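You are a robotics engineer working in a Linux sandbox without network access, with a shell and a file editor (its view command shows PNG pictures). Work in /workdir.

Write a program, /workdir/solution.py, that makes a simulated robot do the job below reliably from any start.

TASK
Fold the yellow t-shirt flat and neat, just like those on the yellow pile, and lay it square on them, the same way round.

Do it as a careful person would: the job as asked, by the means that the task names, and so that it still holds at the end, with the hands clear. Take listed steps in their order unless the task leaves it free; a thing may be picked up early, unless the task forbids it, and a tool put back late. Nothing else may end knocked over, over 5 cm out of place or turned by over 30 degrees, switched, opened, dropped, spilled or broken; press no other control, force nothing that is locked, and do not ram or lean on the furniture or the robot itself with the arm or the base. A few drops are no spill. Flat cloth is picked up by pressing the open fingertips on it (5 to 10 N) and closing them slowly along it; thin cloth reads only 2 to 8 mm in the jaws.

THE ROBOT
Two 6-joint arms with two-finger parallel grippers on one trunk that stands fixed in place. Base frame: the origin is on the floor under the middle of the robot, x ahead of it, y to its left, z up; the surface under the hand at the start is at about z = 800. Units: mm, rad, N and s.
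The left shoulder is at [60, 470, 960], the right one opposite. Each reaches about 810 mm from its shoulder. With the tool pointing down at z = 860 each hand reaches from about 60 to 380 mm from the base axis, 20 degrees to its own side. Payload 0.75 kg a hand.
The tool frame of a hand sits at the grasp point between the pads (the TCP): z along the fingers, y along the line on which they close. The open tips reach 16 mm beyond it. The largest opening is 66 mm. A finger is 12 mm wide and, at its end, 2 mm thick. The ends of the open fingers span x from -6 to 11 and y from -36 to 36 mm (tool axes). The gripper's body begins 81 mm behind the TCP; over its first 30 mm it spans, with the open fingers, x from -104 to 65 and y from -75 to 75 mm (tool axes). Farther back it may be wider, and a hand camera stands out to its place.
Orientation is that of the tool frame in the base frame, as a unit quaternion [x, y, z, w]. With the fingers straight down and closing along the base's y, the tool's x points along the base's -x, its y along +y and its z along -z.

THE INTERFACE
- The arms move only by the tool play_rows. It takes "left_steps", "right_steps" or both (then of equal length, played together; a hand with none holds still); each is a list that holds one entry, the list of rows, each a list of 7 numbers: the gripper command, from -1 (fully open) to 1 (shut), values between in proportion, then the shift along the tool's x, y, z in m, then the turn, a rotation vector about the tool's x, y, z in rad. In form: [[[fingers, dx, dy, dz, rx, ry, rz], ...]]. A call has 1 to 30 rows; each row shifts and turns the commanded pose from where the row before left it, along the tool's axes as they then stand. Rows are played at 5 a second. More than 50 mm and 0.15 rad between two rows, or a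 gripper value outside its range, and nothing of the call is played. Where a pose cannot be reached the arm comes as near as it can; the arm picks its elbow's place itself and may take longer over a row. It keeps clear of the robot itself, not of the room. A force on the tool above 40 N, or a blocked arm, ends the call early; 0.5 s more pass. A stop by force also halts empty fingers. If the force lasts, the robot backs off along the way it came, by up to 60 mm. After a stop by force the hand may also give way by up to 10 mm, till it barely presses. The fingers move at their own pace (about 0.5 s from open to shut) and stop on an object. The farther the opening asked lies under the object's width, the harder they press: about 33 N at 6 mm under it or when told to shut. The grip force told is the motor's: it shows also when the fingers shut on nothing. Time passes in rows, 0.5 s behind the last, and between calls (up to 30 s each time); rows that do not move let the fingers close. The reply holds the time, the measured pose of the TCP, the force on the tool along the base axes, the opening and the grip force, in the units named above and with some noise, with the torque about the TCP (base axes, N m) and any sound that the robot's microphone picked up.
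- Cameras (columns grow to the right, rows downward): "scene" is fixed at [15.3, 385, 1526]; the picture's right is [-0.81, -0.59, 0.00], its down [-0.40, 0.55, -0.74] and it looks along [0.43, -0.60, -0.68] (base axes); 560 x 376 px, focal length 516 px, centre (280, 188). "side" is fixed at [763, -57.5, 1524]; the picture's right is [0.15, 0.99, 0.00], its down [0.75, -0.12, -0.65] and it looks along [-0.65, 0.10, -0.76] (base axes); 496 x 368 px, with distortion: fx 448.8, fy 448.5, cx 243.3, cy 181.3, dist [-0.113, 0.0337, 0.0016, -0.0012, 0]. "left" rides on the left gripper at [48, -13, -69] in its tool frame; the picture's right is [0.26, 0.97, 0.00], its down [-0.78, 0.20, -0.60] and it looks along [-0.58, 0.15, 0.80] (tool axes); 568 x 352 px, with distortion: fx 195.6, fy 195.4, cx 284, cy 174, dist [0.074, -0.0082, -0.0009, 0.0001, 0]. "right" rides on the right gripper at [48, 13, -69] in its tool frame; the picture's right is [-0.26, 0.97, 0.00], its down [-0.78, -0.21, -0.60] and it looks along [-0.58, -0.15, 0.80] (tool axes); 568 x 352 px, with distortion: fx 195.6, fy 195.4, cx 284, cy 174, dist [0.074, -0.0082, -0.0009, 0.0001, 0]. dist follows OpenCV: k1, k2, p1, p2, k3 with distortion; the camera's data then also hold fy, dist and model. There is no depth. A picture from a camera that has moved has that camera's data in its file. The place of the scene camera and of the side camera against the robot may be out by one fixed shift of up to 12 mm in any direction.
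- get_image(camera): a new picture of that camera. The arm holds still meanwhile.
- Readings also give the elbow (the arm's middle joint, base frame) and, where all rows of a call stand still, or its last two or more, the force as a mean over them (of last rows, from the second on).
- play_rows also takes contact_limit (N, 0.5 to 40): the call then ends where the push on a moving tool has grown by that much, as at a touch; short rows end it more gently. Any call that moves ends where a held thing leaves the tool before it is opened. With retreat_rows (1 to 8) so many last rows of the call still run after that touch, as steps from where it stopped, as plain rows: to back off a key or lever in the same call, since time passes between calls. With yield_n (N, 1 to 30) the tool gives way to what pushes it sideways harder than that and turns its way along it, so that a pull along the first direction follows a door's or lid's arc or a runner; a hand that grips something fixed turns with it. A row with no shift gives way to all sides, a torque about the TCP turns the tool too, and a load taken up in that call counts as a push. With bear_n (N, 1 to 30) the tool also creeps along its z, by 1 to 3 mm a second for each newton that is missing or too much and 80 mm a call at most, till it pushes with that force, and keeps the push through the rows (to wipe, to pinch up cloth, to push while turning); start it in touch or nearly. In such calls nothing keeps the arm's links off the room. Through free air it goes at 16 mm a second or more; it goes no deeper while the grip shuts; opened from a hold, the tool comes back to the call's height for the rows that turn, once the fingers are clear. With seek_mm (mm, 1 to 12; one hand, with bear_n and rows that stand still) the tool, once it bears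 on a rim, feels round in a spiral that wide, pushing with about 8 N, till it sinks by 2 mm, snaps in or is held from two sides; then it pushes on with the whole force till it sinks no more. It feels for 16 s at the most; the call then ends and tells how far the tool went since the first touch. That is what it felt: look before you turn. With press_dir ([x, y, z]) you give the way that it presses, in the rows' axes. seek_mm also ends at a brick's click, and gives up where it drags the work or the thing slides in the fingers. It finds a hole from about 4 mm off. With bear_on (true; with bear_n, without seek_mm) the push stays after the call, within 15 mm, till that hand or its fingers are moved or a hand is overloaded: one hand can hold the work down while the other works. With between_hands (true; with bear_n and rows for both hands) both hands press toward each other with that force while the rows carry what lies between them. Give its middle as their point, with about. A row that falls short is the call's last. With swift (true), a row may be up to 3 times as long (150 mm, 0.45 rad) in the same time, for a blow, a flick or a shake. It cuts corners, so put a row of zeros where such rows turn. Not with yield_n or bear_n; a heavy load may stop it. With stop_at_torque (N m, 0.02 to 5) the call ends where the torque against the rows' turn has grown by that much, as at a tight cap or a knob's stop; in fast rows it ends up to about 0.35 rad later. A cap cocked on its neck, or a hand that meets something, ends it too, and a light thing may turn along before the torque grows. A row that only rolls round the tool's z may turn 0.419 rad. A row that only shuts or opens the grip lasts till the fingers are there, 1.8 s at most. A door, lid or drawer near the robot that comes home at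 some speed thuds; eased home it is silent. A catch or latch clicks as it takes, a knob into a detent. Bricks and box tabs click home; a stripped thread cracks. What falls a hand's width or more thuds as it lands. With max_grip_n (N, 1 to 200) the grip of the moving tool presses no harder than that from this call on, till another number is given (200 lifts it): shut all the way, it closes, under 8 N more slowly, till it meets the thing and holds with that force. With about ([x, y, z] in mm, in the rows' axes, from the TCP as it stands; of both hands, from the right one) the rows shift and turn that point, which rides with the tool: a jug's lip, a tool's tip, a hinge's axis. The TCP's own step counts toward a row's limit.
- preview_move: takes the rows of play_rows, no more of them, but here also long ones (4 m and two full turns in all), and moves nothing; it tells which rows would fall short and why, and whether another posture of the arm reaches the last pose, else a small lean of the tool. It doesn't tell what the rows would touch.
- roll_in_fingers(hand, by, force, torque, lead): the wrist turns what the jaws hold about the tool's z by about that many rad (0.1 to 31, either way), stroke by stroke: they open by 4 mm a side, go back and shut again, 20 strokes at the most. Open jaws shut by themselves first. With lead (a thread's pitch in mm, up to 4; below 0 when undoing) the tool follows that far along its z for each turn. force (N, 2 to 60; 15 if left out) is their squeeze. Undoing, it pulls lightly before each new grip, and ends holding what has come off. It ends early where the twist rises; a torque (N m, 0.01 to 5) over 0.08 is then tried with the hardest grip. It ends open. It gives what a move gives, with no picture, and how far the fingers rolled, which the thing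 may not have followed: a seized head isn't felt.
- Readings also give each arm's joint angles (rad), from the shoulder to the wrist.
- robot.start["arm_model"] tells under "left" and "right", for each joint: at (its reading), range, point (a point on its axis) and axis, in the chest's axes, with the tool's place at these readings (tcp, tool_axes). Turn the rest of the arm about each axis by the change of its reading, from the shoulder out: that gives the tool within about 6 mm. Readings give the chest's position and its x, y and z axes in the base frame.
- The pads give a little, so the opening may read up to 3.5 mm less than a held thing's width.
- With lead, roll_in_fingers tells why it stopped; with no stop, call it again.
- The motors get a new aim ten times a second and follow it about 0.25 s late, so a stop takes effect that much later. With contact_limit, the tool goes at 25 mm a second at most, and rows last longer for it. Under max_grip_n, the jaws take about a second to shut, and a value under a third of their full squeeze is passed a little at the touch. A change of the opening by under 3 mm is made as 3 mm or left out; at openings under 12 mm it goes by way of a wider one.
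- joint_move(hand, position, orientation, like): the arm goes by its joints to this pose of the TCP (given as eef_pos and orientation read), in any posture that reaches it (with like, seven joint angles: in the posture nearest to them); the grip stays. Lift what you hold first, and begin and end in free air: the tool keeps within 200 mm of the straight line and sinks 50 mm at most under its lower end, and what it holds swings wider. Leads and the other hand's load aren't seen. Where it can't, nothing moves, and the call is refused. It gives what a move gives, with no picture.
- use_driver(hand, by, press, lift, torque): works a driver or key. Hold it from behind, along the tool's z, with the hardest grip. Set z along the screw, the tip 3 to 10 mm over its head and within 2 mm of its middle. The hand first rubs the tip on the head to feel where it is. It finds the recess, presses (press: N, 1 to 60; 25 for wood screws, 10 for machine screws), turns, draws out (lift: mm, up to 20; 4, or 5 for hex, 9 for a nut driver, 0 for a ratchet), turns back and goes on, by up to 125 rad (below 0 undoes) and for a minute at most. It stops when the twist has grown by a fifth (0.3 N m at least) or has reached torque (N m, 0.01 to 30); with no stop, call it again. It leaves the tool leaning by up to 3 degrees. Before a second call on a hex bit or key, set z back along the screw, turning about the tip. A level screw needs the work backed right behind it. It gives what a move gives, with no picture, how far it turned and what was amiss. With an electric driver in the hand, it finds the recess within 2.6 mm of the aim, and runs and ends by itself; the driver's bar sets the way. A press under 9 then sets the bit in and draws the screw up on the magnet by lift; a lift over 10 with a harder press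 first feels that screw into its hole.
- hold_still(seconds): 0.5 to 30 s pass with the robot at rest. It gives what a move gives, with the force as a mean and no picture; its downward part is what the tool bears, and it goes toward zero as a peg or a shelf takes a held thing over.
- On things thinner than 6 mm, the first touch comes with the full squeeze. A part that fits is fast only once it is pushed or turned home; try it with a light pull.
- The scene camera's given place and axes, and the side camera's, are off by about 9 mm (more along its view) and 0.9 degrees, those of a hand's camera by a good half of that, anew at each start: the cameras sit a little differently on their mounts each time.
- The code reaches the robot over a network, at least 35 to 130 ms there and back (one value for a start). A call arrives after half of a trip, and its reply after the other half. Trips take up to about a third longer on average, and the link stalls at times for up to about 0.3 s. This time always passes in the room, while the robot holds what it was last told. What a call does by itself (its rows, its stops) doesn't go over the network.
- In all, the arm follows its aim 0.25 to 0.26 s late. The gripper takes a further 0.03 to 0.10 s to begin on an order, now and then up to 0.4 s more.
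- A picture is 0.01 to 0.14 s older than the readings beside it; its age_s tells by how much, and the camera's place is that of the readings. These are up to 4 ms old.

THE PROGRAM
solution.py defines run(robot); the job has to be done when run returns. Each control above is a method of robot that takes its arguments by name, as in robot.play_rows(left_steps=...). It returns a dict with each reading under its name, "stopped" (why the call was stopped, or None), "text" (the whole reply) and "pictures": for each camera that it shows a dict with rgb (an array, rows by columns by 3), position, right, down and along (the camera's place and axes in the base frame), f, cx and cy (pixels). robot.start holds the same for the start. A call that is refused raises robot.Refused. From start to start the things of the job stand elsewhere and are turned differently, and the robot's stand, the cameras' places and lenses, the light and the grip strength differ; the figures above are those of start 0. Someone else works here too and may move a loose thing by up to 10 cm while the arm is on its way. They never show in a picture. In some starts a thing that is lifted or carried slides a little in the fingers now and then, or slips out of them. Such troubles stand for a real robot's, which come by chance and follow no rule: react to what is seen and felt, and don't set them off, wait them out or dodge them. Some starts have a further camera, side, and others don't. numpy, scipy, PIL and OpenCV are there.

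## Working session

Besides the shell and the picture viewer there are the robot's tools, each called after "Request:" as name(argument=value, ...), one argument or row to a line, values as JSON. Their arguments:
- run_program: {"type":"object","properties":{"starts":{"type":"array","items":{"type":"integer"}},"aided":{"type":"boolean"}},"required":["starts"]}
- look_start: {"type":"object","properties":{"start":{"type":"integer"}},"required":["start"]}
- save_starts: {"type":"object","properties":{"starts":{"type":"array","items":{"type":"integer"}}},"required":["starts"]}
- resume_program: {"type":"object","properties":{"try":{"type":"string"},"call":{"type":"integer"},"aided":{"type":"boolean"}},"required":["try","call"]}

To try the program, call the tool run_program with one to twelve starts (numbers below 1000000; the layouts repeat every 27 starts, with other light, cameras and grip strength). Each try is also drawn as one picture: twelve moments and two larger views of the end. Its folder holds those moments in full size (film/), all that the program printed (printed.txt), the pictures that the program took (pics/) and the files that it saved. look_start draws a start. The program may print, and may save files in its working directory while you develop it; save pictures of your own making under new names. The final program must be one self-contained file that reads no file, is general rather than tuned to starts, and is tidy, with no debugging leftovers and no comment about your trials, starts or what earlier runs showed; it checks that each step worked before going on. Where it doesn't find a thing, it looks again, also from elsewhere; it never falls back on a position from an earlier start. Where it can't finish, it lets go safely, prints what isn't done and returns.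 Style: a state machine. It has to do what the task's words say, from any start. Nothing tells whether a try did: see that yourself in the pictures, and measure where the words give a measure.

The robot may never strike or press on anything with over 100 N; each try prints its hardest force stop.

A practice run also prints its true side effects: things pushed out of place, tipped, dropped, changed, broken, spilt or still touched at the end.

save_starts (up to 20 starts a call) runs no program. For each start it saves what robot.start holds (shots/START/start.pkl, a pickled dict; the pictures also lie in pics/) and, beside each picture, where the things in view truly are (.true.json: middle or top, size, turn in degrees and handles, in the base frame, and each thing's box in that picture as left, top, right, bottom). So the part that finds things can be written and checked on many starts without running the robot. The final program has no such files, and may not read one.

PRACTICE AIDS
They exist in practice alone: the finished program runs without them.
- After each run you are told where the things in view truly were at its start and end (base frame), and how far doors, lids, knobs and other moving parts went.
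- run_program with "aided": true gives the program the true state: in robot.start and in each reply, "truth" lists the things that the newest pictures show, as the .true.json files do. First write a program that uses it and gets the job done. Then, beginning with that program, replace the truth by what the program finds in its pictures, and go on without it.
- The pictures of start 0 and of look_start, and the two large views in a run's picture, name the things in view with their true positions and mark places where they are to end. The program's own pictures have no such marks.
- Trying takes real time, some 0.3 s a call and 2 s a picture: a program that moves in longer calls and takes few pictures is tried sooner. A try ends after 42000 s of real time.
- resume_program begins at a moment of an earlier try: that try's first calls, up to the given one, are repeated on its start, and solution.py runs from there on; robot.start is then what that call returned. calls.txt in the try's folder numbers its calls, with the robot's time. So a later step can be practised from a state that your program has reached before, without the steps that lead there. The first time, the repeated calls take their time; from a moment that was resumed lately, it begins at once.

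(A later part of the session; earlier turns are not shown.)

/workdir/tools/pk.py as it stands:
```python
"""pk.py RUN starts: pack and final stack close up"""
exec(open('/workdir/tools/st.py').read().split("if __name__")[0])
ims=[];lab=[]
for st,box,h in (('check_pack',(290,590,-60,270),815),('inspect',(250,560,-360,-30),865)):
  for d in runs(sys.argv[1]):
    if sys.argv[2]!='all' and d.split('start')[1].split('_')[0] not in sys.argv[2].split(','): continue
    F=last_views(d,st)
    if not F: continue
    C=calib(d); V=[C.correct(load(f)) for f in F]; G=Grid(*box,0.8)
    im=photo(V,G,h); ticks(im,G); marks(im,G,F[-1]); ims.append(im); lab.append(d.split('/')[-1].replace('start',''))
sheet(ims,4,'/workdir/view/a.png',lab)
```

Request:
run_program(
  starts=[57,50,66,72,75,54,55,63],
  aided=true,
)

```text
start 57: the program ran to its end; ended at 264 s after 184 calls; force stops 0; side effects: none; picture: runs/022_start57/film.png
truly, at the start (base frame, mm): yellow t-shirt middle [624.0, -256.0, 832.0], its own corners (two of the hem, then the upper outer ends) [[609.0, -197.0, 801.0], [651.0, -252.0, 801.0], [604.0, -361.0, 804.0], [586.0, -280.0, 801.0]], the middle of its top edge [590.0, -267.0, 859.0], 18% lying open
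truly, at the end (base frame, mm): yellow t-shirt middle [608.0, -60.0, 805.0], its own corners (two of the hem, then the upper outer ends) [[473.0, 194.0, 802.0], [668.0, 189.0, 807.0], [594.0, -193.0, 808.0], [367.0, -178.0, 801.0]], the middle of its top edge [635.0, -274.0, 802.0], 75% lying open; staple gun lever middle [725.0, 428.0, 937.0], turned to -0.0 degrees (shut 0.0, open 22.0); unstapled canvas middle [520.0, 400.0, 810.0], turned 90.0 degrees; staple gun middle [740.0, 430.0, 852.0], turned -170.0 degrees; hair dryer switch middle [968.0, 163.0, 851.0], turned to -12.0 degrees (shut -12.0, open 12.0); hair dryer middle [983.0, 118.0, 836.0], turned -90.0 degrees; hair dryer cord middle [1005.0, 317.0, 807.0]; watercolour middle [970.0, -70.0, 800.0], turned 92.0 degrees
truly, parts that move: staple gun lever turns from 0 (shut) to 22 (open) degrees: -0 at the start, -0 to -0 on the way, -0 at the end; hair dryer switch turns from -12 (shut) to 12 (open) degrees: -12 at the start, -12 to -12 on the way, -12 at the end
12 calibrate | 30 pick_up | 34 trail | 44 take_tail | 56 spread | 60 assess | 78 lay_flat | 80 assess | 92 pick_up | 96 trail | 107 take_tail | 113 trail | 124 take_tail | 137 spread | 139 assess | 154 pick_up | 158 trail | 168 take_tail | 175 trail | 186 take_tail | 198 spread | 202 assess | 220 lay_flat | 224 assess | 243 lay_flat | 246 assess | 264 lay_flat | dev stop

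start 50: the program ran to its end; ended at 279 s after 207 calls; force stops 0; side effects: shirt board was pushed out of place; fern tee pile was pushed out of place; picture: runs/022_start50/film.png
truly, at the start (base frame, mm): yellow t-shirt middle [458.0, -274.0, 832.0], its own corners (two of the hem, then the upper outer ends) [[454.0, -214.0, 801.0], [485.0, -275.0, 801.0], [420.0, -374.0, 804.0], [416.0, -291.0, 801.0]], the middle of its top edge [423.0, -280.0, 859.0], 18% lying open; unstapled canvas middle [420.0, 400.0, 810.0], turned 90.0 degrees
truly, at the end (base frame, mm): yellow t-shirt middle [439.0, 124.0, 812.0], its own corners (two of the hem, then the upper outer ends) [[371.0, 11.0, 824.0], [506.0, 7.0, 813.0], [407.0, 77.0, 807.0], [474.0, 112.0, 816.0]], the middle of its top edge [440.0, -4.0, 802.0], 31% lying open; unstapled canvas middle [420.0, 400.0, 810.0], turned 90.0 degrees; staple gun lever middle [625.0, 427.0, 937.0], turned to -0.0 degrees (shut 0.0, open 22.0); folded yellow t-shirt middle [432.0, -199.0, 831.0], turned -88.0 degrees
truly, parts that move: staple gun lever turns from 0 (shut) to 22 (open) degrees: -0 at the start, -0 to -0 on the way, -0 at the end; hair dryer switch turns from -12 (shut) to 12 (open) degrees: -12 at the start, -12 to -12 on the way, -12 at the end
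12 calibrate | 29 pick_up | 33 trail | 43 take_tail | 54 spread | 56 assess | 73 lay_flat | 75 assess | 88 pick_up | 91 trail | 102 take_tail | 108 trail | 118 take_tail | 127 spread | 129 assess | 146 lay_flat | 148 assess | 166 lay_flat | 170 assess | 188 lay_flat | 190 assess | 207 lay_flat | 211 assess | 222 fold_near | 227 check_strip | 242 fold_half | 246 check_pack | fetch_pile: the pile is not in view
279 fetch_pile | dev stop

start 66: the program ran to its end; ended at 273 s after 189 calls; force stops 0; side effects: fern tee is still touched; picture: runs/022_start66/film.png
truly, at the start (base frame, mm): yellow t-shirt middle [510.0, -57.0, 832.0], its own corners (two of the hem, then the upper outer ends) [[483.0, -2.0, 801.0], [535.0, -47.0, 801.0], [512.0, -163.0, 804.0], [478.0, -88.0, 801.0]], the middle of its top edge [479.0, -75.0, 859.0], 18% lying open
truly, at the end (base frame, mm): yellow t-shirt middle [481.0, 228.0, 921.0], its own corners (two of the hem, then the upper outer ends) [[512.0, 212.0, 805.0], [447.0, 10.0, 802.0], [483.0, 208.0, 801.0], [545.0, 218.0, 1126.0]], the middle of its top edge [464.0, 316.0, 982.0], 21% lying open
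truly, parts that move: staple gun lever turns from 0 (shut) to 22 (open) degrees: -0 at the start, -0 to -0 on the way, -0 at the end; hair dryer switch turns from -12 (shut) to 12 (open) degrees: -12 at the start, -12 to -12 on the way, -12 at the end
11 calibrate | 30 pick_up | 33 trail | 38 take_tail | 42 trail | 53 take_tail | 59 spread | 61 assess | 73 pick_up | 77 trail | 87 take_tail | 94 trail | 104 take_tail | 116 spread | 118 assess | 130 pick_up | 134 trail | 145 take_tail | 155 spread | 157 assess | 174 lay_flat | 177 assess | 189 pick_up | 192 trail | 202 take_tail | 208 trail | 219 take_tail | 230 spread | 231 assess | 245 pick_up | 250 trail | 260 take_tail | 267 trail | take_tail: a move fell short
273 take_tail | dev stop

start 72: the program ran to its end; ended at 251 s after 176 calls; force stops 0; side effects: none; picture: runs/022_start72/film.png
truly, at the start (base frame, mm): yellow t-shirt middle [557.0, -201.0, 832.0], its own corners (two of the hem, then the upper outer ends) [[515.0, -157.0, 801.0], [579.0, -185.0, 801.0], [590.0, -303.0, 804.0], [535.0, -241.0, 801.0]], the middle of its top edge [532.0, -228.0, 859.0], 18% lying open
truly, at the end (base frame, mm): yellow t-shirt middle [613.0, -73.0, 812.0], its own corners (two of the hem, then the upper outer ends) [[619.0, 108.0, 806.0], [499.0, 138.0, 802.0], [422.0, -181.0, 802.0], [571.0, -151.0, 809.0]], the middle of its top edge [665.0, -81.0, 801.0], 43% lying open; unstapled canvas middle [470.0, 450.0, 810.0], turned 90.0 degrees; staple gun lever middle [675.0, 477.0, 937.0], turned to -0.0 degrees (shut 0.0, open 22.0)
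truly, parts that move: staple gun lever turns from 0 (shut) to 22 (open) degrees: -0 at the start, -0 to -0 on the way, -0 at the end; hair dryer switch turns from -12 (shut) to 12 (open) degrees: -12 at the start, -12 to -12 on the way, -12 at the end
12 calibrate | 30 pick_up | 33 trail | 44 take_tail | 54 spread | 56 assess | 73 lay_flat | 75 assess | 87 pick_up | 91 trail | 101 take_tail | 108 trail | 118 take_tail | 130 spread | 132 assess | 145 pick_up | 150 trail | 160 take_tail | 168 trail | 178 take_tail | 189 spread | 191 assess | 204 pick_up | 208 trail | 218 take_tail | 227 spread | 229 assess | 246 lay_flat | 251 assess | dev stop

start 75: the program ran to its end; ended at 276 s after 190 calls; force stops 0; side effects: fern tee pile was pushed out of place; picture: runs/022_start75/film.png
truly, at the start (base frame, mm): yellow t-shirt middle [437.0, -98.0, 832.0], its own corners (two of the hem, then the upper outer ends) [[419.0, -40.0, 801.0], [464.0, -93.0, 801.0], [422.0, -204.0, 804.0], [400.0, -125.0, 801.0]], the middle of its top edge [403.0, -112.0, 859.0], 18% lying open
truly, at the end (base frame, mm): yellow t-shirt middle [476.0, -755.0, 856.0], its own corners (two of the hem, then the upper outer ends) [[588.0, -736.0, 851.0], [591.0, -820.0, 859.0], [500.0, -730.0, 856.0], [463.0, -781.0, 850.0]], the middle of its top edge [570.0, -787.0, 852.0], 27% lying open; unstapled canvas middle [420.0, 550.0, 810.0], turned 90.0 degrees; shirt board middle [502.0, -515.0, 804.0], turned -96.0 degrees; folded yellow t-shirt middle [484.0, -762.0, 831.0], turned -99.0 degrees; folded yellow t-shirt middle [478.0, -759.0, 810.0], turned -101.0 degrees
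truly, parts that move: staple gun lever turns from 0 (shut) to 22 (open) degrees: -0 at the start, -0 to -0 on the way, -0 at the end; hair dryer switch turns from -12 (shut) to 12 (open) degrees: -12 at the start, -12 to -12 on the way, -12 at the end; second plan chest drawer slides from 0 (shut) to 613 (open) mm: 0 at the start, 0 to 0 on the way, 0 at the end
12 calibrate | 30 pick_up | 33 trail | 44 take_tail | 57 spread | 61 assess | 78 lay_flat | 82 assess | 100 lay_flat | 104 assess | 115 fold_near | 120 check_strip | 136 fold_half | 140 check_pack | 178 fetch_pile | 205 stack | 213 inspect | put_back: the pile is not in view
238 put_back | 249 recover | The shirt lies folded on the pile.
276 put_back |

start 54: the program ran to its end; ended at 253 s after 170 calls; force stops 0; side effects: fern tee is still touched; picture: runs/022_start54/film.png
truly, at the start (base frame, mm): yellow t-shirt middle [436.0, -144.0, 832.0], its own corners (two of the hem, then the upper outer ends) [[414.0, -87.0, 801.0], [462.0, -137.0, 801.0], [427.0, -250.0, 804.0], [400.0, -172.0, 801.0]], the middle of its top edge [403.0, -159.0, 859.0], 18% lying open; unstapled canvas middle [420.0, 500.0, 810.0], turned 90.0 degrees
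truly, at the end (base frame, mm): yellow t-shirt middle [319.0, -41.0, 1138.0], its own corners (two of the hem, then the upper outer ends) [[301.0, 177.0, 996.0], [315.0, 181.0, 1296.0], [298.0, -135.0, 1318.0], [337.0, -46.0, 873.0]], the middle of its top edge [300.0, -155.0, 1069.0], 15% lying open
truly, parts that move: staple gun lever turns from 0 (shut) to 22 (open) degrees: -0 at the start, -0 to -0 on the way, -0 at the end; hair dryer switch turns from -12 (shut) to 12 (open) degrees: -12 at the start, -12 to -12 on the way, -12 at the end
13 calibrate | 32 pick_up | 35 trail | 46 take_tail | 58 spread | 62 assess | lay_flat: a move fell short
76 lay_flat | 80 recover | 82 trail | 93 take_tail | 104 spread | 109 assess | 124 pick_up | 127 trail | 138 take_tail | 144 trail | 156 take_tail | 169 spread | 174 assess | 189 pick_up | 192 trail | 204 take_tail | 210 trail | 221 take_tail | 231 spread | 236 assess | lay_flat: the left hand holds no cloth
252 lay_flat | dev stop

start 55: the program ran to its end; ended at 294 s after 219 calls; force stops 0; side effects: none; picture: runs/022_start55/film.png
truly, at the start (base frame, mm): yellow t-shirt middle [471.0, 54.0, 832.0], its own corners (two of the hem, then the upper outer ends) [[442.0, 107.0, 801.0], [496.0, 64.0, 801.0], [479.0, -53.0, 804.0], [440.0, 21.0, 801.0]], the middle of its top edge [441.0, 34.0, 859.0], 18% lying open; unstapled canvas middle [420.0, 600.0, 810.0], turned 90.0 degrees; staple gun lever middle [625.0, 627.0, 937.0], turned to -0.0 degrees (shut 0.0, open 22.0)
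truly, at the end (base frame, mm): yellow t-shirt middle [552.0, 8.0, 810.0], its own corners (two of the hem, then the upper outer ends) [[501.0, 157.0, 815.0], [388.0, -25.0, 802.0], [594.0, -273.0, 804.0], [497.0, 226.0, 801.0]], the middle of its top edge [459.0, -53.0, 802.0], 45% lying open; folded yellow t-shirt middle [480.0, -475.0, 840.0], turned -83.0 degrees; folded yellow t-shirt middle [482.0, -478.0, 819.0], turned -85.0 degrees; shirt board middle [480.0, -482.0, 804.0], turned -84.0 degrees; watercolour middle [870.0, 130.0, 800.0], turned 92.0 degrees; dish of linseed oil middle [890.0, -280.0, 811.0], turned 90.0 degrees; paint dish middle [900.0, -400.0, 811.0], turned 90.0 degrees; watercolour middle [990.0, 130.0, 800.0], turned 87.0 degrees; grinding slab middle [940.0, -100.0, 805.0], turned 92.0 degrees; glass muller middle [990.0, -280.0, 851.0], turned 90.0 degrees; paint dish middle [910.0, -495.0, 811.0], turned 90.0 degrees; unstapled canvas middle [420.0, 600.0, 810.0], turned 90.0 degrees
truly, parts that move: staple gun lever turns from 0 (shut) to 22 (open) degrees: -0 at the start, -0 to -0 on the way, -0 at the end; hair dryer switch turns from -12 (shut) to 12 (open) degrees: -12 at the start, -12 to -12 on the way, -12 at the end; top plan chest drawer slides from 0 (shut) to 613 (open) mm: 0 at the start, 0 to 0 on the way, 0 at the end
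12 calibrate | 30 pick_up | 33 trail | 43 take_tail | 53 spread | 57 assess | 74 lay_flat | 77 assess | 90 pick_up | 95 trail | 105 take_tail | 111 trail | 122 take_tail | 133 spread | 138 assess | 155 lay_flat | 160 assess | 177 lay_flat | 181 assess | 193 fold_near | 197 check_strip | 212 fold_half | 217 check_pack | 221 assess | 237 pick_up | 240 trail | 245 take_tail | 249 trail | 259 take_tail | 266 trail | 271 take_tail | 274 trail | 285 take_tail | 294 spread | dev stop

start 63: the program ran to its end; ended at 312 s after 213 calls; force stops 0; side effects: shirt board was pushed out of place; picture: runs/022_start63/film.png
truly, at the start (base frame, mm): yellow t-shirt middle [521.0, -68.0, 832.0], its own corners (two of the hem, then the upper outer ends) [[493.0, -14.0, 801.0], [546.0, -58.0, 801.0], [525.0, -174.0, 804.0], [489.0, -100.0, 801.0]], the middle of its top edge [490.0, -87.0, 859.0], 18% lying open
truly, at the end (base frame, mm): yellow t-shirt middle [464.0, -568.0, 856.0], its own corners (two of the hem, then the upper outer ends) [[551.0, -483.0, 849.0], [600.0, -603.0, 856.0], [492.0, -549.0, 852.0], [437.0, -589.0, 847.0]], the middle of its top edge [565.0, -559.0, 848.0], 28% lying open; unstapled canvas middle [420.0, 500.0, 810.0], turned 90.0 degrees; staple gun lever middle [625.0, 527.0, 937.0], turned to -0.0 degrees (shut 0.0, open 22.0); folded yellow t-shirt middle [472.0, -555.0, 831.0], turned -82.0 degrees
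truly, parts that move: staple gun lever turns from 0 (shut) to 22 (open) degrees: -0 at the start, -0 to -0 on the way, -0 at the end; hair dryer switch turns from -12 (shut) to 12 (open) degrees: -12 at the start, -12 to -12 on the way, -12 at the end
12 calibrate | 30 pick_up | 33 trail | 43 take_tail | 54 spread | 56 assess | 75 lay_flat | 77 assess | 90 pick_up | 95 trail | 105 take_tail | 112 trail | 122 take_tail | 133 spread | 135 assess | 153 lay_flat | 156 assess | 174 lay_flat | 178 assess | 190 fold_near | 194 check_strip | 210 fold_half | 214 check_pack | 252 fetch_pile | 279 stack | 287 inspect | put_back: the pile is not in view
312 put_back | dev stop
```

```bash
cd /workdir; export OMP_NUM_THREADS=1; python3 tools/seq.py 022 57,50,72,55,63,75 assess 2.4 "(240,800,-380,320)"; grep -hE "   (side|smooth|square|collar|inspect)" runs/022_start{50,55,63,75}/log.txt | cut -c1-150
```

```text
   side [ 4.1 84.9 17.5]
   side [ 6.1 37.4 20.6]
   side [ 2.9  4.3 61. ]
   side [ 3.3 -7.7 10.4]
   smooth [  3.3  -0.4   5.7 134.5   2.3 265.  301.4  10.4  11.8 482.2]
   side [ 3.  -7.1 59. ]
   side [ 2.7 -7.4 13.7]
   smooth [  2.7   0.5   4.6 125.5   1.8 252.3 291.9  16.1  11.2 483. ]
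   square [426.3 -72.7] [  1.9 479.3 226.4  92.6]
   collar -9.496113366682266 expected -17.496113366682266 side 546.5026162524919 ahead 20.06259155507672
   square [422. 126.] [  0.  236.  232.   91.2]
   side [ 3.6 80.5 12.2]
   side [ 2.6 92.  17.7]
   side [ 7.6 -4.2 67.6]
   side [ 2.9 -8.9 17.5]
   smooth [  2.9  -0.9   4.  122.5   1.7 251.7 291.3  16.7   6.8 488.9]
   square [431. -79.] [  0.  478.  230.   92.5]
   collar 8.152618698169476 expected -17.847381301830524 side 538.0 ahead 9.443769761498288
   square [421.4 140.8] [ -5.3 252.2 255.8  84.5]
   side [ 3.3 77.  18.7]
   side [ 5.8 98.6  8.3]
   side [ 4.3 -6.3 44.8]
   side [ 2.5 -5.3  7.5]
   smooth [  2.5   0.3   5.6 131.5   1.2 278.6 306.9  17.4   6.4 484.5]
   square [428.8 -76.4] [  1.3 481.3 226.9  94.4]
   collar -8.019159230557989 expected -16.01915923055799 side 555.6335652662908 ahead 23.20260533579267
   square [442. 118.] [  0.  256.  236.   87.5]
   inspect 16 [-46.  -6.] 0.047 Box(centre=array([ 398., -174.]), along=array([1., 0.]), length=np.float64(232.0), width=np.float64(212.0)) Box(centre
   side [  2.5 -43.2   5.4]
   side [ 2.9 -7.3 80. ]
   side [ 2.6 -3.6  6.3]
   smooth [  2.6   1.9   6.3 116.5   1.9 264.9 292.8  15.4   3.9 488. ]
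   square [433.1 -79.7] [  1.  478.6 223.5  91.3]
   collar -13.73008142016181 expected -21.73008142016181 side 545.6890855277313 ahead 15.262954963959544
   square [438.2 110.5] [ -1.5 242.4 224.6  90. ]
   inspect 22 [-61.  -4.] 0.049 Box(centre=array([ 401., -181.]), along=array([ 1., -0.]), length=np.float64(234.0), width=np.float64(208.0)) Box(cent
```

View /workdir/view/a.png

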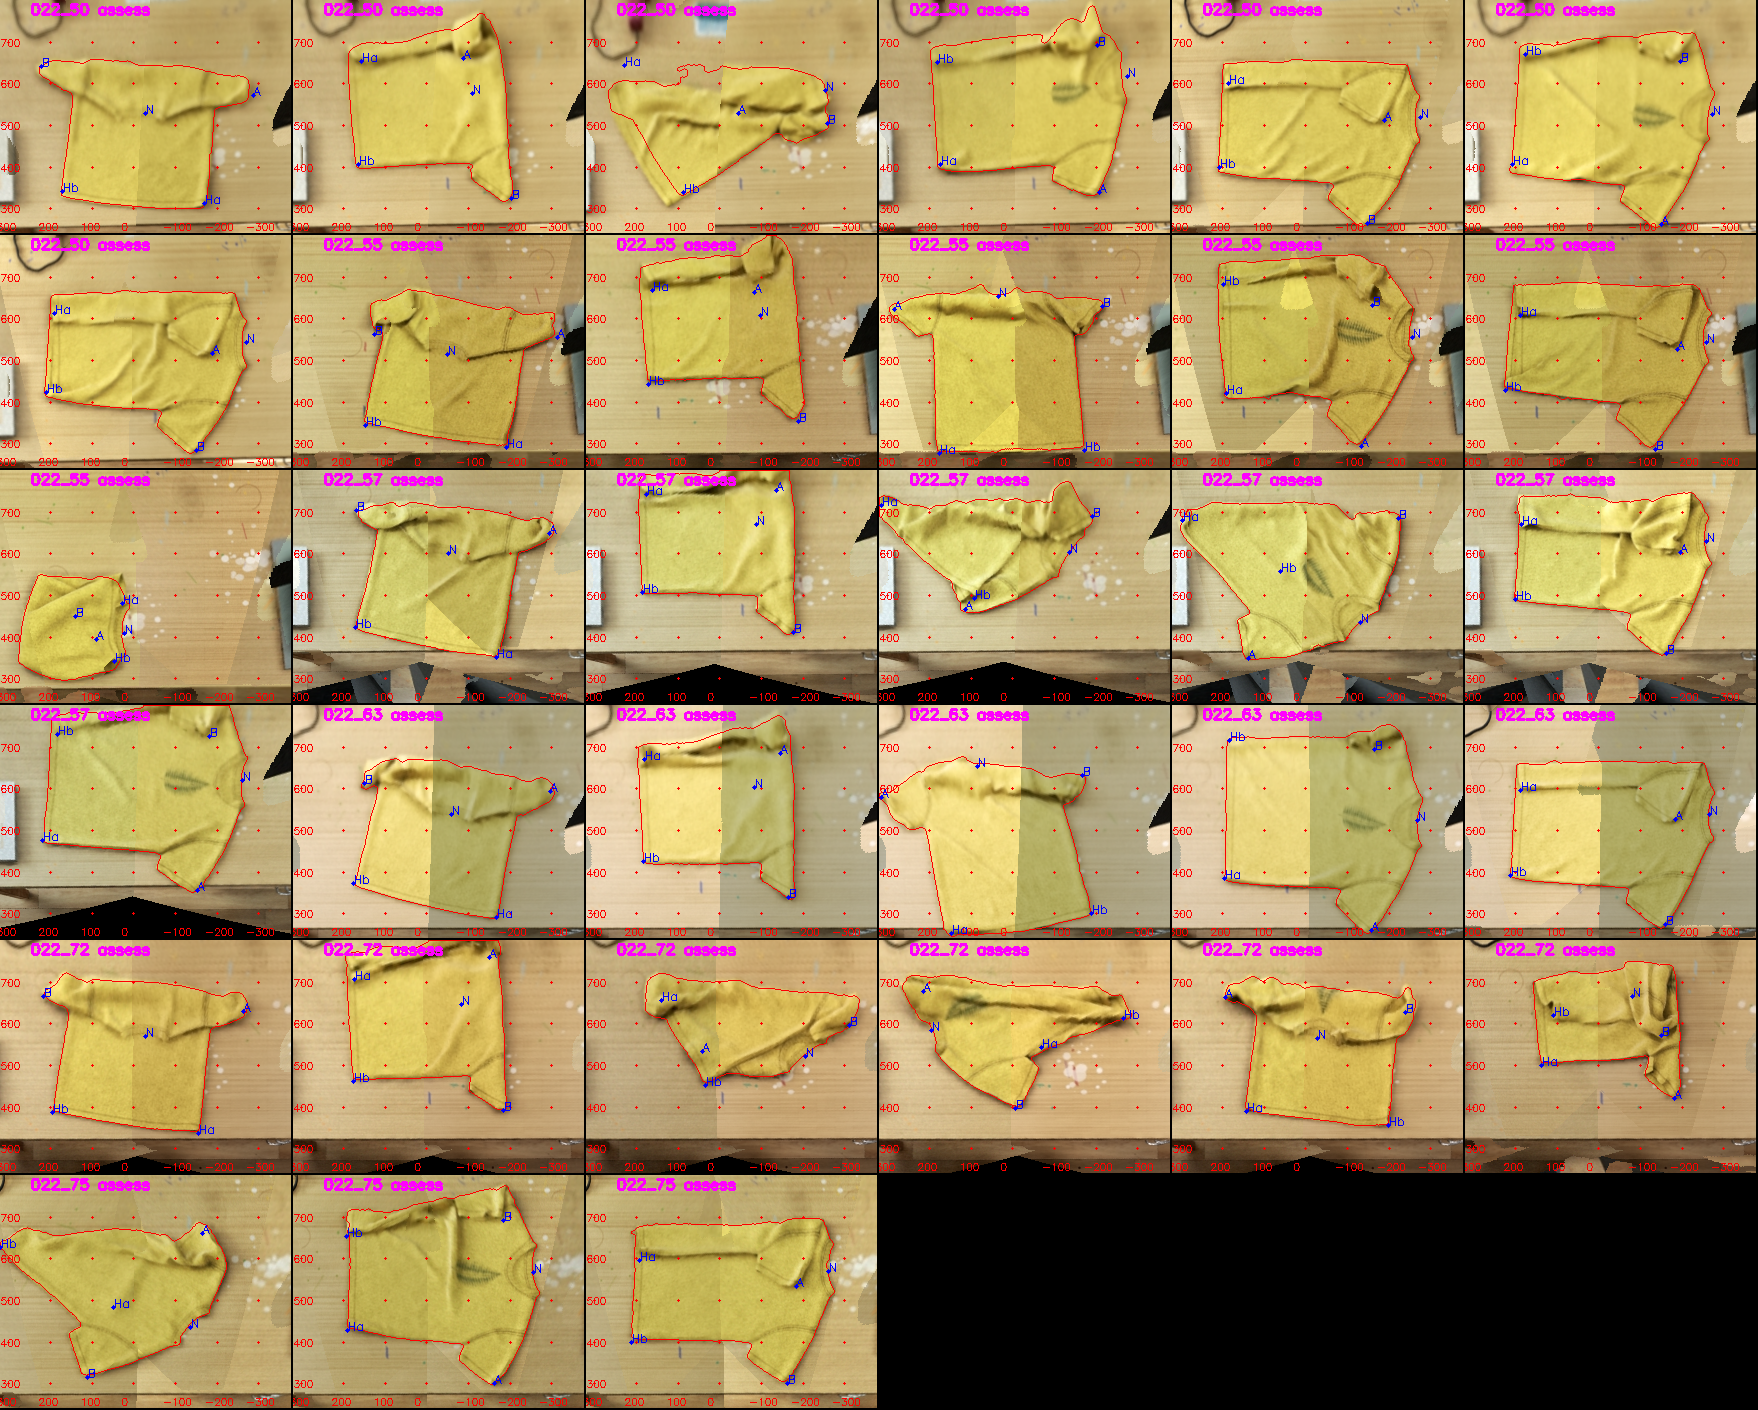

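```bash
cd /workdir; for s in 50 63 75; do echo "--- $s"; awk '/== fetch_pile/{f=1} /== stack/{f=0} /== put_back/{f=1} f' runs/022_start$s/log.txt | grep -vE "^  #.* rows=[0-9]+ t=[0-9.]+ dt=[0-9.]+ wall=[0-9]+ *$" | grep -vE "1150|1240|, 1100|   truth" | cut -c1-200; done; ls runs/022_start50 | tail -50 | tr '\n' ' '
```

```text
--- 50
== fetch_pile call 187 t 245.6
   board truth [505.0, -683.0, 804.0] 7.0 top [505.0, -676.0, 840.0] -81.0 seen (array([ 510., -674.]), 9)
      r [440, -399, 803, -88, 0, 0] err=[ 3.8 -0.3  8.1] F=[ 3.3 -0.5  1.3] open=65.6   
      r [415, -328, 930, -90, 0, 0] err=[0.9 1.3 1.6] F=[-0.6 -1.1 -1.3] open=65.6   
TROUBLE in fetch_pile
== recover call 207 t 279.1
   board truth [505.0, -683.0, 804.0] 7.0 top [432.0, -199.0, 831.0] -88.0 seen (array([ 510., -674.]), 9)
--- 63
== fetch_pile call 157 t 214.3
   board truth [481.0, -589.0, 804.0] 10.0 top [481.0, -582.0, 840.0] -79.0 seen (array([ 480., -588.]), 10)
      r [409, -320, 803, -90, 0, 0] err=[2.3 1.  1. ] F=[-2.9 -4.1  0.3] open=65.7   
      r [409, -346, 930, -90, 0, 0] err=[4.6 3.9 0.5] F=[ 0.8  0.3 -1.3] open=65.7   
      r [581, -122, 930, 0, 13, 9] err=[1.5 1.3 1.8] F=[ 0.  -0.2 -0.9] open=65.7   
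== put_back call 199 t 287.3
   board truth [403.0, -177.0, 804.0] 0.0 top [404.0, -170.0, 840.0] -89.0 seen (array([ 400., -174.]), 0)
      r [434, -444, 806, -80, 0, 0] err=[4.5 4.2 4.3] F=[ 2.   0.5 -0.5] open=65.9   
      r [432, -431, 930, -80, 0, 0] err=[ 0.5  1.  -2. ] F=[-0.2 -0.3 -2.3] open=65.9   
TROUBLE in put_back
== recover call 213 t 311.5
   board truth [403.0, -177.0, 804.0] 0.0 top [472.0, -555.0, 831.0] -82.0 seen (array([ 400., -174.]), 0)
--- 75
== fetch_pile call 113 t 139.7
   board truth [504.0, -530.0, 804.0] -6.0 top [506.0, -523.0, 840.0] -95.0 seen (array([ 512., -530.]), -6)
      r [483, -414, 803, 88, 0, 0] err=[ 3.  -1.   0.5] F=[ 4.  -1.8 -1.1] open=66.0   
      r [459, -346, 930, 90, 0, 0] err=[-0.5  0.4 -1.4] F=[-0.2  0.4 -1.7] open=66.0   
      r [583, -217, 930, -1, 4, 2] err=[ 0.4 -0.2  2.4] F=[-0.7  0.4 -1.5] open=66.0   
== put_back call 155 t 213.3
   board truth [397.0, -185.0, 804.0] -1.0 top [398.0, -179.0, 840.0] -90.0 seen (array([ 404., -185.]), -2)
      r [441, -292, 803, 85, 0, 0] err=[1.1 8.5 5.7] F=[2.4 4.1 2.6] open=65.8   
      r [476, -365, 930, 84, 0, 0] err=[-1.1 -0.5  0.1] F=[-0.5 -0.2 -1.6] open=65.7   
TROUBLE in put_back
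== recover call 169 t 238.5
   board truth [397.0, -185.0, 804.0] -1.0 top [478.0, -504.0, 831.0] -99.0 seen (array([ 404., -185.]), -2)
      l [330, 420, 1130, 0, 0, 0] err=[-1.5  3.6 -0.8] F=[-3.5  1.4 -3.3] open=66.0
      r [330, -420, 1130, 0, 0, 0] err=[ 1.7 -1.9  0.5] F=[ 2.6 -0.1  1.2] open=65.7   
== put_back call 176 t 248.8
   board truth [411.0, -238.0, 804.0] 1.0 top [478.0, -504.0, 831.0] -99.0 seen (array([ 418., -237.]), 2)
      r [485, -363, 930, -96, 0, 0] err=[ 0.9  2.5 -1.4] F=[-0.3 -0.8 -1.2] open=65.7   
      r [337, -454, 930, -6, 0, 0] err=[ 0.1 -0.2 -4.9] F=[-0.2  1.5 -1.9] open=65.7   
== done call 190 t 275.6
   board truth [502.0, -515.0, 804.0] -6.0 top [484.0, -762.0, 831.0] -99.0 seen (array([ 510. , -514.7]), -6)
v012_calibrate_right.pkl v013_pick_up_right.pkl v014_pick_up_right.pkl v015_pick_up_right.pkl v016_take_tail_left.pkl v017_take_tail_left.pkl v018_assess_left.pkl v019_assess_right.pkl v020_assess_left.pkl v021_assess_right.pkl v022_pick_up_right.pkl v023_pick_up_right.pkl v024_pick_up_right.pkl v025_take_tail_left.pkl v026_take_tail_left.pkl v027_take_tail_right.pkl v028_take_tail_right.pkl v029_assess_left.pkl v030_assess_right.pkl v031_assess_left.pkl v032_assess_right.pkl v033_assess_left.pkl v034_assess_right.pkl v035_assess_left.pkl v036_assess_right.pkl v037_assess_left.pkl v038_assess_right.pkl v039_assess_left.pkl v040_assess_right.pkl v041_assess_left.pkl v042_assess_right.pkl v043_check_strip_left.pkl v044_check_strip_right.pkl v045_check_strip_left.pkl v046_check_strip_right.pkl v047_fold_half_left.pkl v048_fold_half_right.pkl v049_check_pack_left.pkl v050_check_pack_right.pkl v051_check_pack_left.pkl v052_check_pack_right.pkl v053_fetch_pile_right.pkl v054_fetch_pile_right.pkl v055_fetch_pile_right.pkl v056_fetch_pile_right.pkl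 v057_fetch_pile_right.pkl v058_fetch_pile_right.pkl v059_fetch_pile_right.pkl v060_fetch_pile_right.pkl v061_fetch_pile_right.pkl 
```

```bash
cd /workdir; export OMP_NUM_THREADS=1; python3 tools/seq.py 022 50,63,75 fetch_pile,inspect,put_back 2.4 "(200,720,-900,60)"
```

```text
(no output)
```

View /workdir/view/a.png

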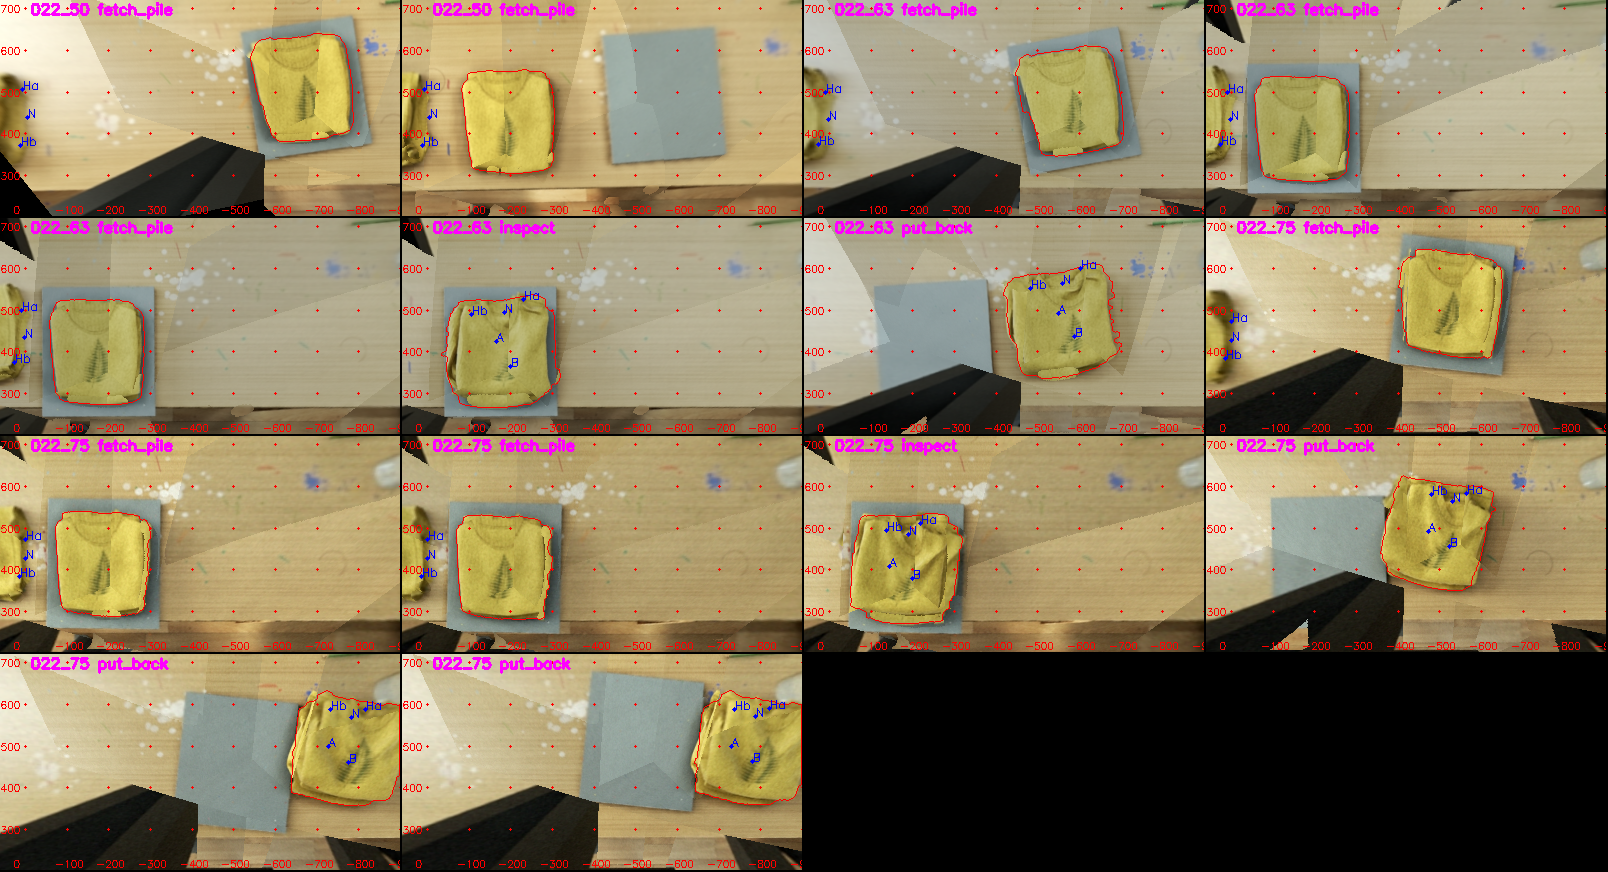

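```bash
cd /workdir; export OMP_NUM_THREADS=1; python3 tools/pk.py 022 50,55,63,75; cp view/a.png view/b.png; python3 tools/seq.py 022 50,55,63,75 check_strip,fold_half 1.3 "(280,620,-370,260)"; for s in 63 75; do echo "--- $s"; awk '/== stack/{f=1} /== put_back/{f=0} f' runs/022_start$s/log.txt | grep -vE "^  #.* rows=[0-9]+ t=[0-9.]+ dt=[0-9.]+ wall=[0-9]+ *$" | grep -vE "1150|1240|, 1100" | cut -c1-230; done
```

```text
--- 63
== stack call 178 t 251.5
   truth [[374, 26, 808], [500, 9, 812], [426, 89, 805], [488, 114, 815]] neck [435.0, 2.0, 802.0] top 847.0 corners [[339, 24, 809], [557, 13, 809], [558, 209, 814], [348, 238, 836]]
   board truth [403.0, -177.0, 804.0] 0.0 top [404.0, -170.0, 840.0] -89.0 seen (array([ 400., -176.]), 0)
      l [338, 49, 849, -90, 8, 0] err=[ 2.2 -5.1  6.8] F=[0.7 0.  0.4] open=61.5   
      l [373, 52, 792, -90, 21, 0] err=[-1.  -8.2 13.3] F=[-1.5 -0.4  8. ] open=7.6   
      l [373, 52, 816, -90, 46, 0] err=[ 1.3 -2.9  6.1] F=[ 0.5 -1.3  0.1] open=7.0
      r [543, 21, 855, 0, 36, 8] err=[-0.5  7.1  6.6] F=[-0.2  0.9  0.8] open=62.7   
      l [373, 52, 816, -90, 46, 0] err=[ 0.5 -2.6  5.3] F=[ 0.2 -0.5  1.8] open=7.0
      r [540, 55, 798, 0, 36, 21] err=[ 4.9  3.3 11.1] F=[2.3 1.2 8.2] open=7.8   
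      l [368, 110, 950, -45, 57, -9] err=[-2.3 -4.1  1.3] F=[ 1.6 -4.5 -1. ] open=6.9
      r [538, 84, 950, -9, 25, 37] err=[ 0.7  2.9 -5.5] F=[ 2.2  3.  -0.5] open=7.3   
      l [265, -99, 1079, -90, 0, -62] err=[0.7 2.  0.6] F=[-2.5  2.8 -0.6] open=6.9
      r [265, -271, 1079, -90, -3, 0] err=[ 0.   0.8 -0.1] F=[2.1 2.5 0.7] open=7.1   
      l [467, -99, 875, -9, 0, -62] err=[ 0.1 -0.6  5.4] F=[-5.   4.4  0.2] open=6.9
      r [467, -271, 886, -90, -33, 0] err=[2.5 3.5 3.4] F=[-5.3 -2.1 -0.9] open=7.1   
      l [492, 0, 953, -9, 0, -62] err=[ 0.5 -0.9  0.7] F=[ 4.9 -2.7 -0.2] open=23.8
      r [523, -271, 980, -90, 0, 0] err=[2.7 0.9 4.3] F=[4.6 1.1 0.7] open=30.1   
== inspect call 193 t 278.8
   truth [[490, -106, 859], [526, -231, 865], [424, -165, 861], [365, -199, 857]] neck [494.0, -185.0, 857.0] top 899.0 corners [[294, -73, 858], [318, -293, 855], [518, -286, 845], [497, -71, 852]]
   board truth [403.0, -177.0, 804.0] 0.0 top [404.0, -170.0, 840.0] -89.0 seen (array([ 400., -176.]), 0)
   inspect 16 [-46.  -6.] 0.047 Box(centre=array([ 398., -174.]), along=array([1., 0.]), length=np.float64(232.0), width=np.float64(212.0)) Box(centre=array([ 400.2, -172.5]), along=array([1., 0.]), length=np.float64(240.236598704
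--- 75
== stack call 134 t 177.6
   truth [[383, 15, 806], [472, 1, 808], [394, 84, 810], [466, 92, 815]] neck [426.0, -1.0, 802.0] top 845.0 corners [[317, 23, 809], [540, 8, 809], [538, 220, 810], [339, 222, 815]]
   board truth [397.0, -185.0, 804.0] -1.0 top [398.0, -179.0, 840.0] -90.0 seen (array([ 404., -185.]), -2)
      l [336, 48, 849, -92, 8, 0] err=[-0.9  0.8  1.4] F=[ 0.6 -0.9  0.9] open=61.5   
      l [371, 50, 792, -92, 21, -1] err=[-1.  -7.2 12.8] F=[-2.2 -0.4 11.2] open=7.2   
      l [371, 50, 816, -92, 46, -1] err=[-1.1 -1.6  5.5] F=[ 1.1 -1.3 -0.1] open=6.9
      r [531, 14, 855, -2, 30, 7] err=[ 0.8 -2.4 11.4] F=[0.8 0.9 0.4] open=63.0   
      l [371, 50, 816, -92, 46, -1] err=[-1.7  0.2  2.4] F=[-0.3  0.3  0.8] open=6.9
      r [529, 49, 797, -2, 31, 20] err=[ 4.   3.4 11.3] F=[ 0.6 -1.   5.6] open=8.1   
      l [367, 107, 950, -46, 57, -10] err=[-0.9  0.1  1. ] F=[ 1.3 -4.6 -0.2] open=6.9
      r [528, 78, 950, -10, 23, 34] err=[1.7 2.4 7.1] F=[-4.4 -3.4 -1.3] open=7.6   
      l [275, -109, 1069, -90, 0, -62] err=[-2.2  0.6 -0. ] F=[-2.5  4.2 -1.8] open=6.6
      r [275, -272, 1069, -90, -3, 0] err=[1.5 1.2 1.1] F=[ 2.6  1.9 -0.7] open=7.0   
      l [466, -109, 874, -9, 0, -62] err=[-1.8 -0.7  1.9] F=[-3.9  3.9  1.5] open=6.6
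      r [466, -272, 885, -90, -33, 0] err=[3.2 2.5 2.9] F=[-6.6 -1.9 -0.9] open=7.0   
      l [491, -10, 952, -9, 0, -62] err=[-2.7 -2.2  6.2] F=[ 4.7 -2.4 -0.2] open=23.6
      r [522, -272, 979, -90, 0, 0] err=[ 3.3 -0.4  1.4] F=[4.9 2.  1.6] open=30.0   
== inspect call 149 t 204.8
   truth [[495, -137, 860], [512, -219, 868], [407, -144, 865], [379, -199, 859]] neck [484.0, -189.0, 862.0] top 892.0 corners [[289, -268, 861], [506, -287, 861], [510, -87, 861], [306, -58, 879]]
   board truth [397.0, -185.0, 804.0] -1.0 top [398.0, -179.0, 840.0] -90.0 seen (array([ 404., -185.]), -2)
   inspect 22 [-61.  -4.] 0.049 Box(centre=array([ 401., -181.]), along=array([ 1., -0.]), length=np.float64(234.0), width=np.float64(208.0)) Box(centre=array([ 405.7, -175. ]), along=array([ 1. , -0.1]), length=np.float64(240.551
```

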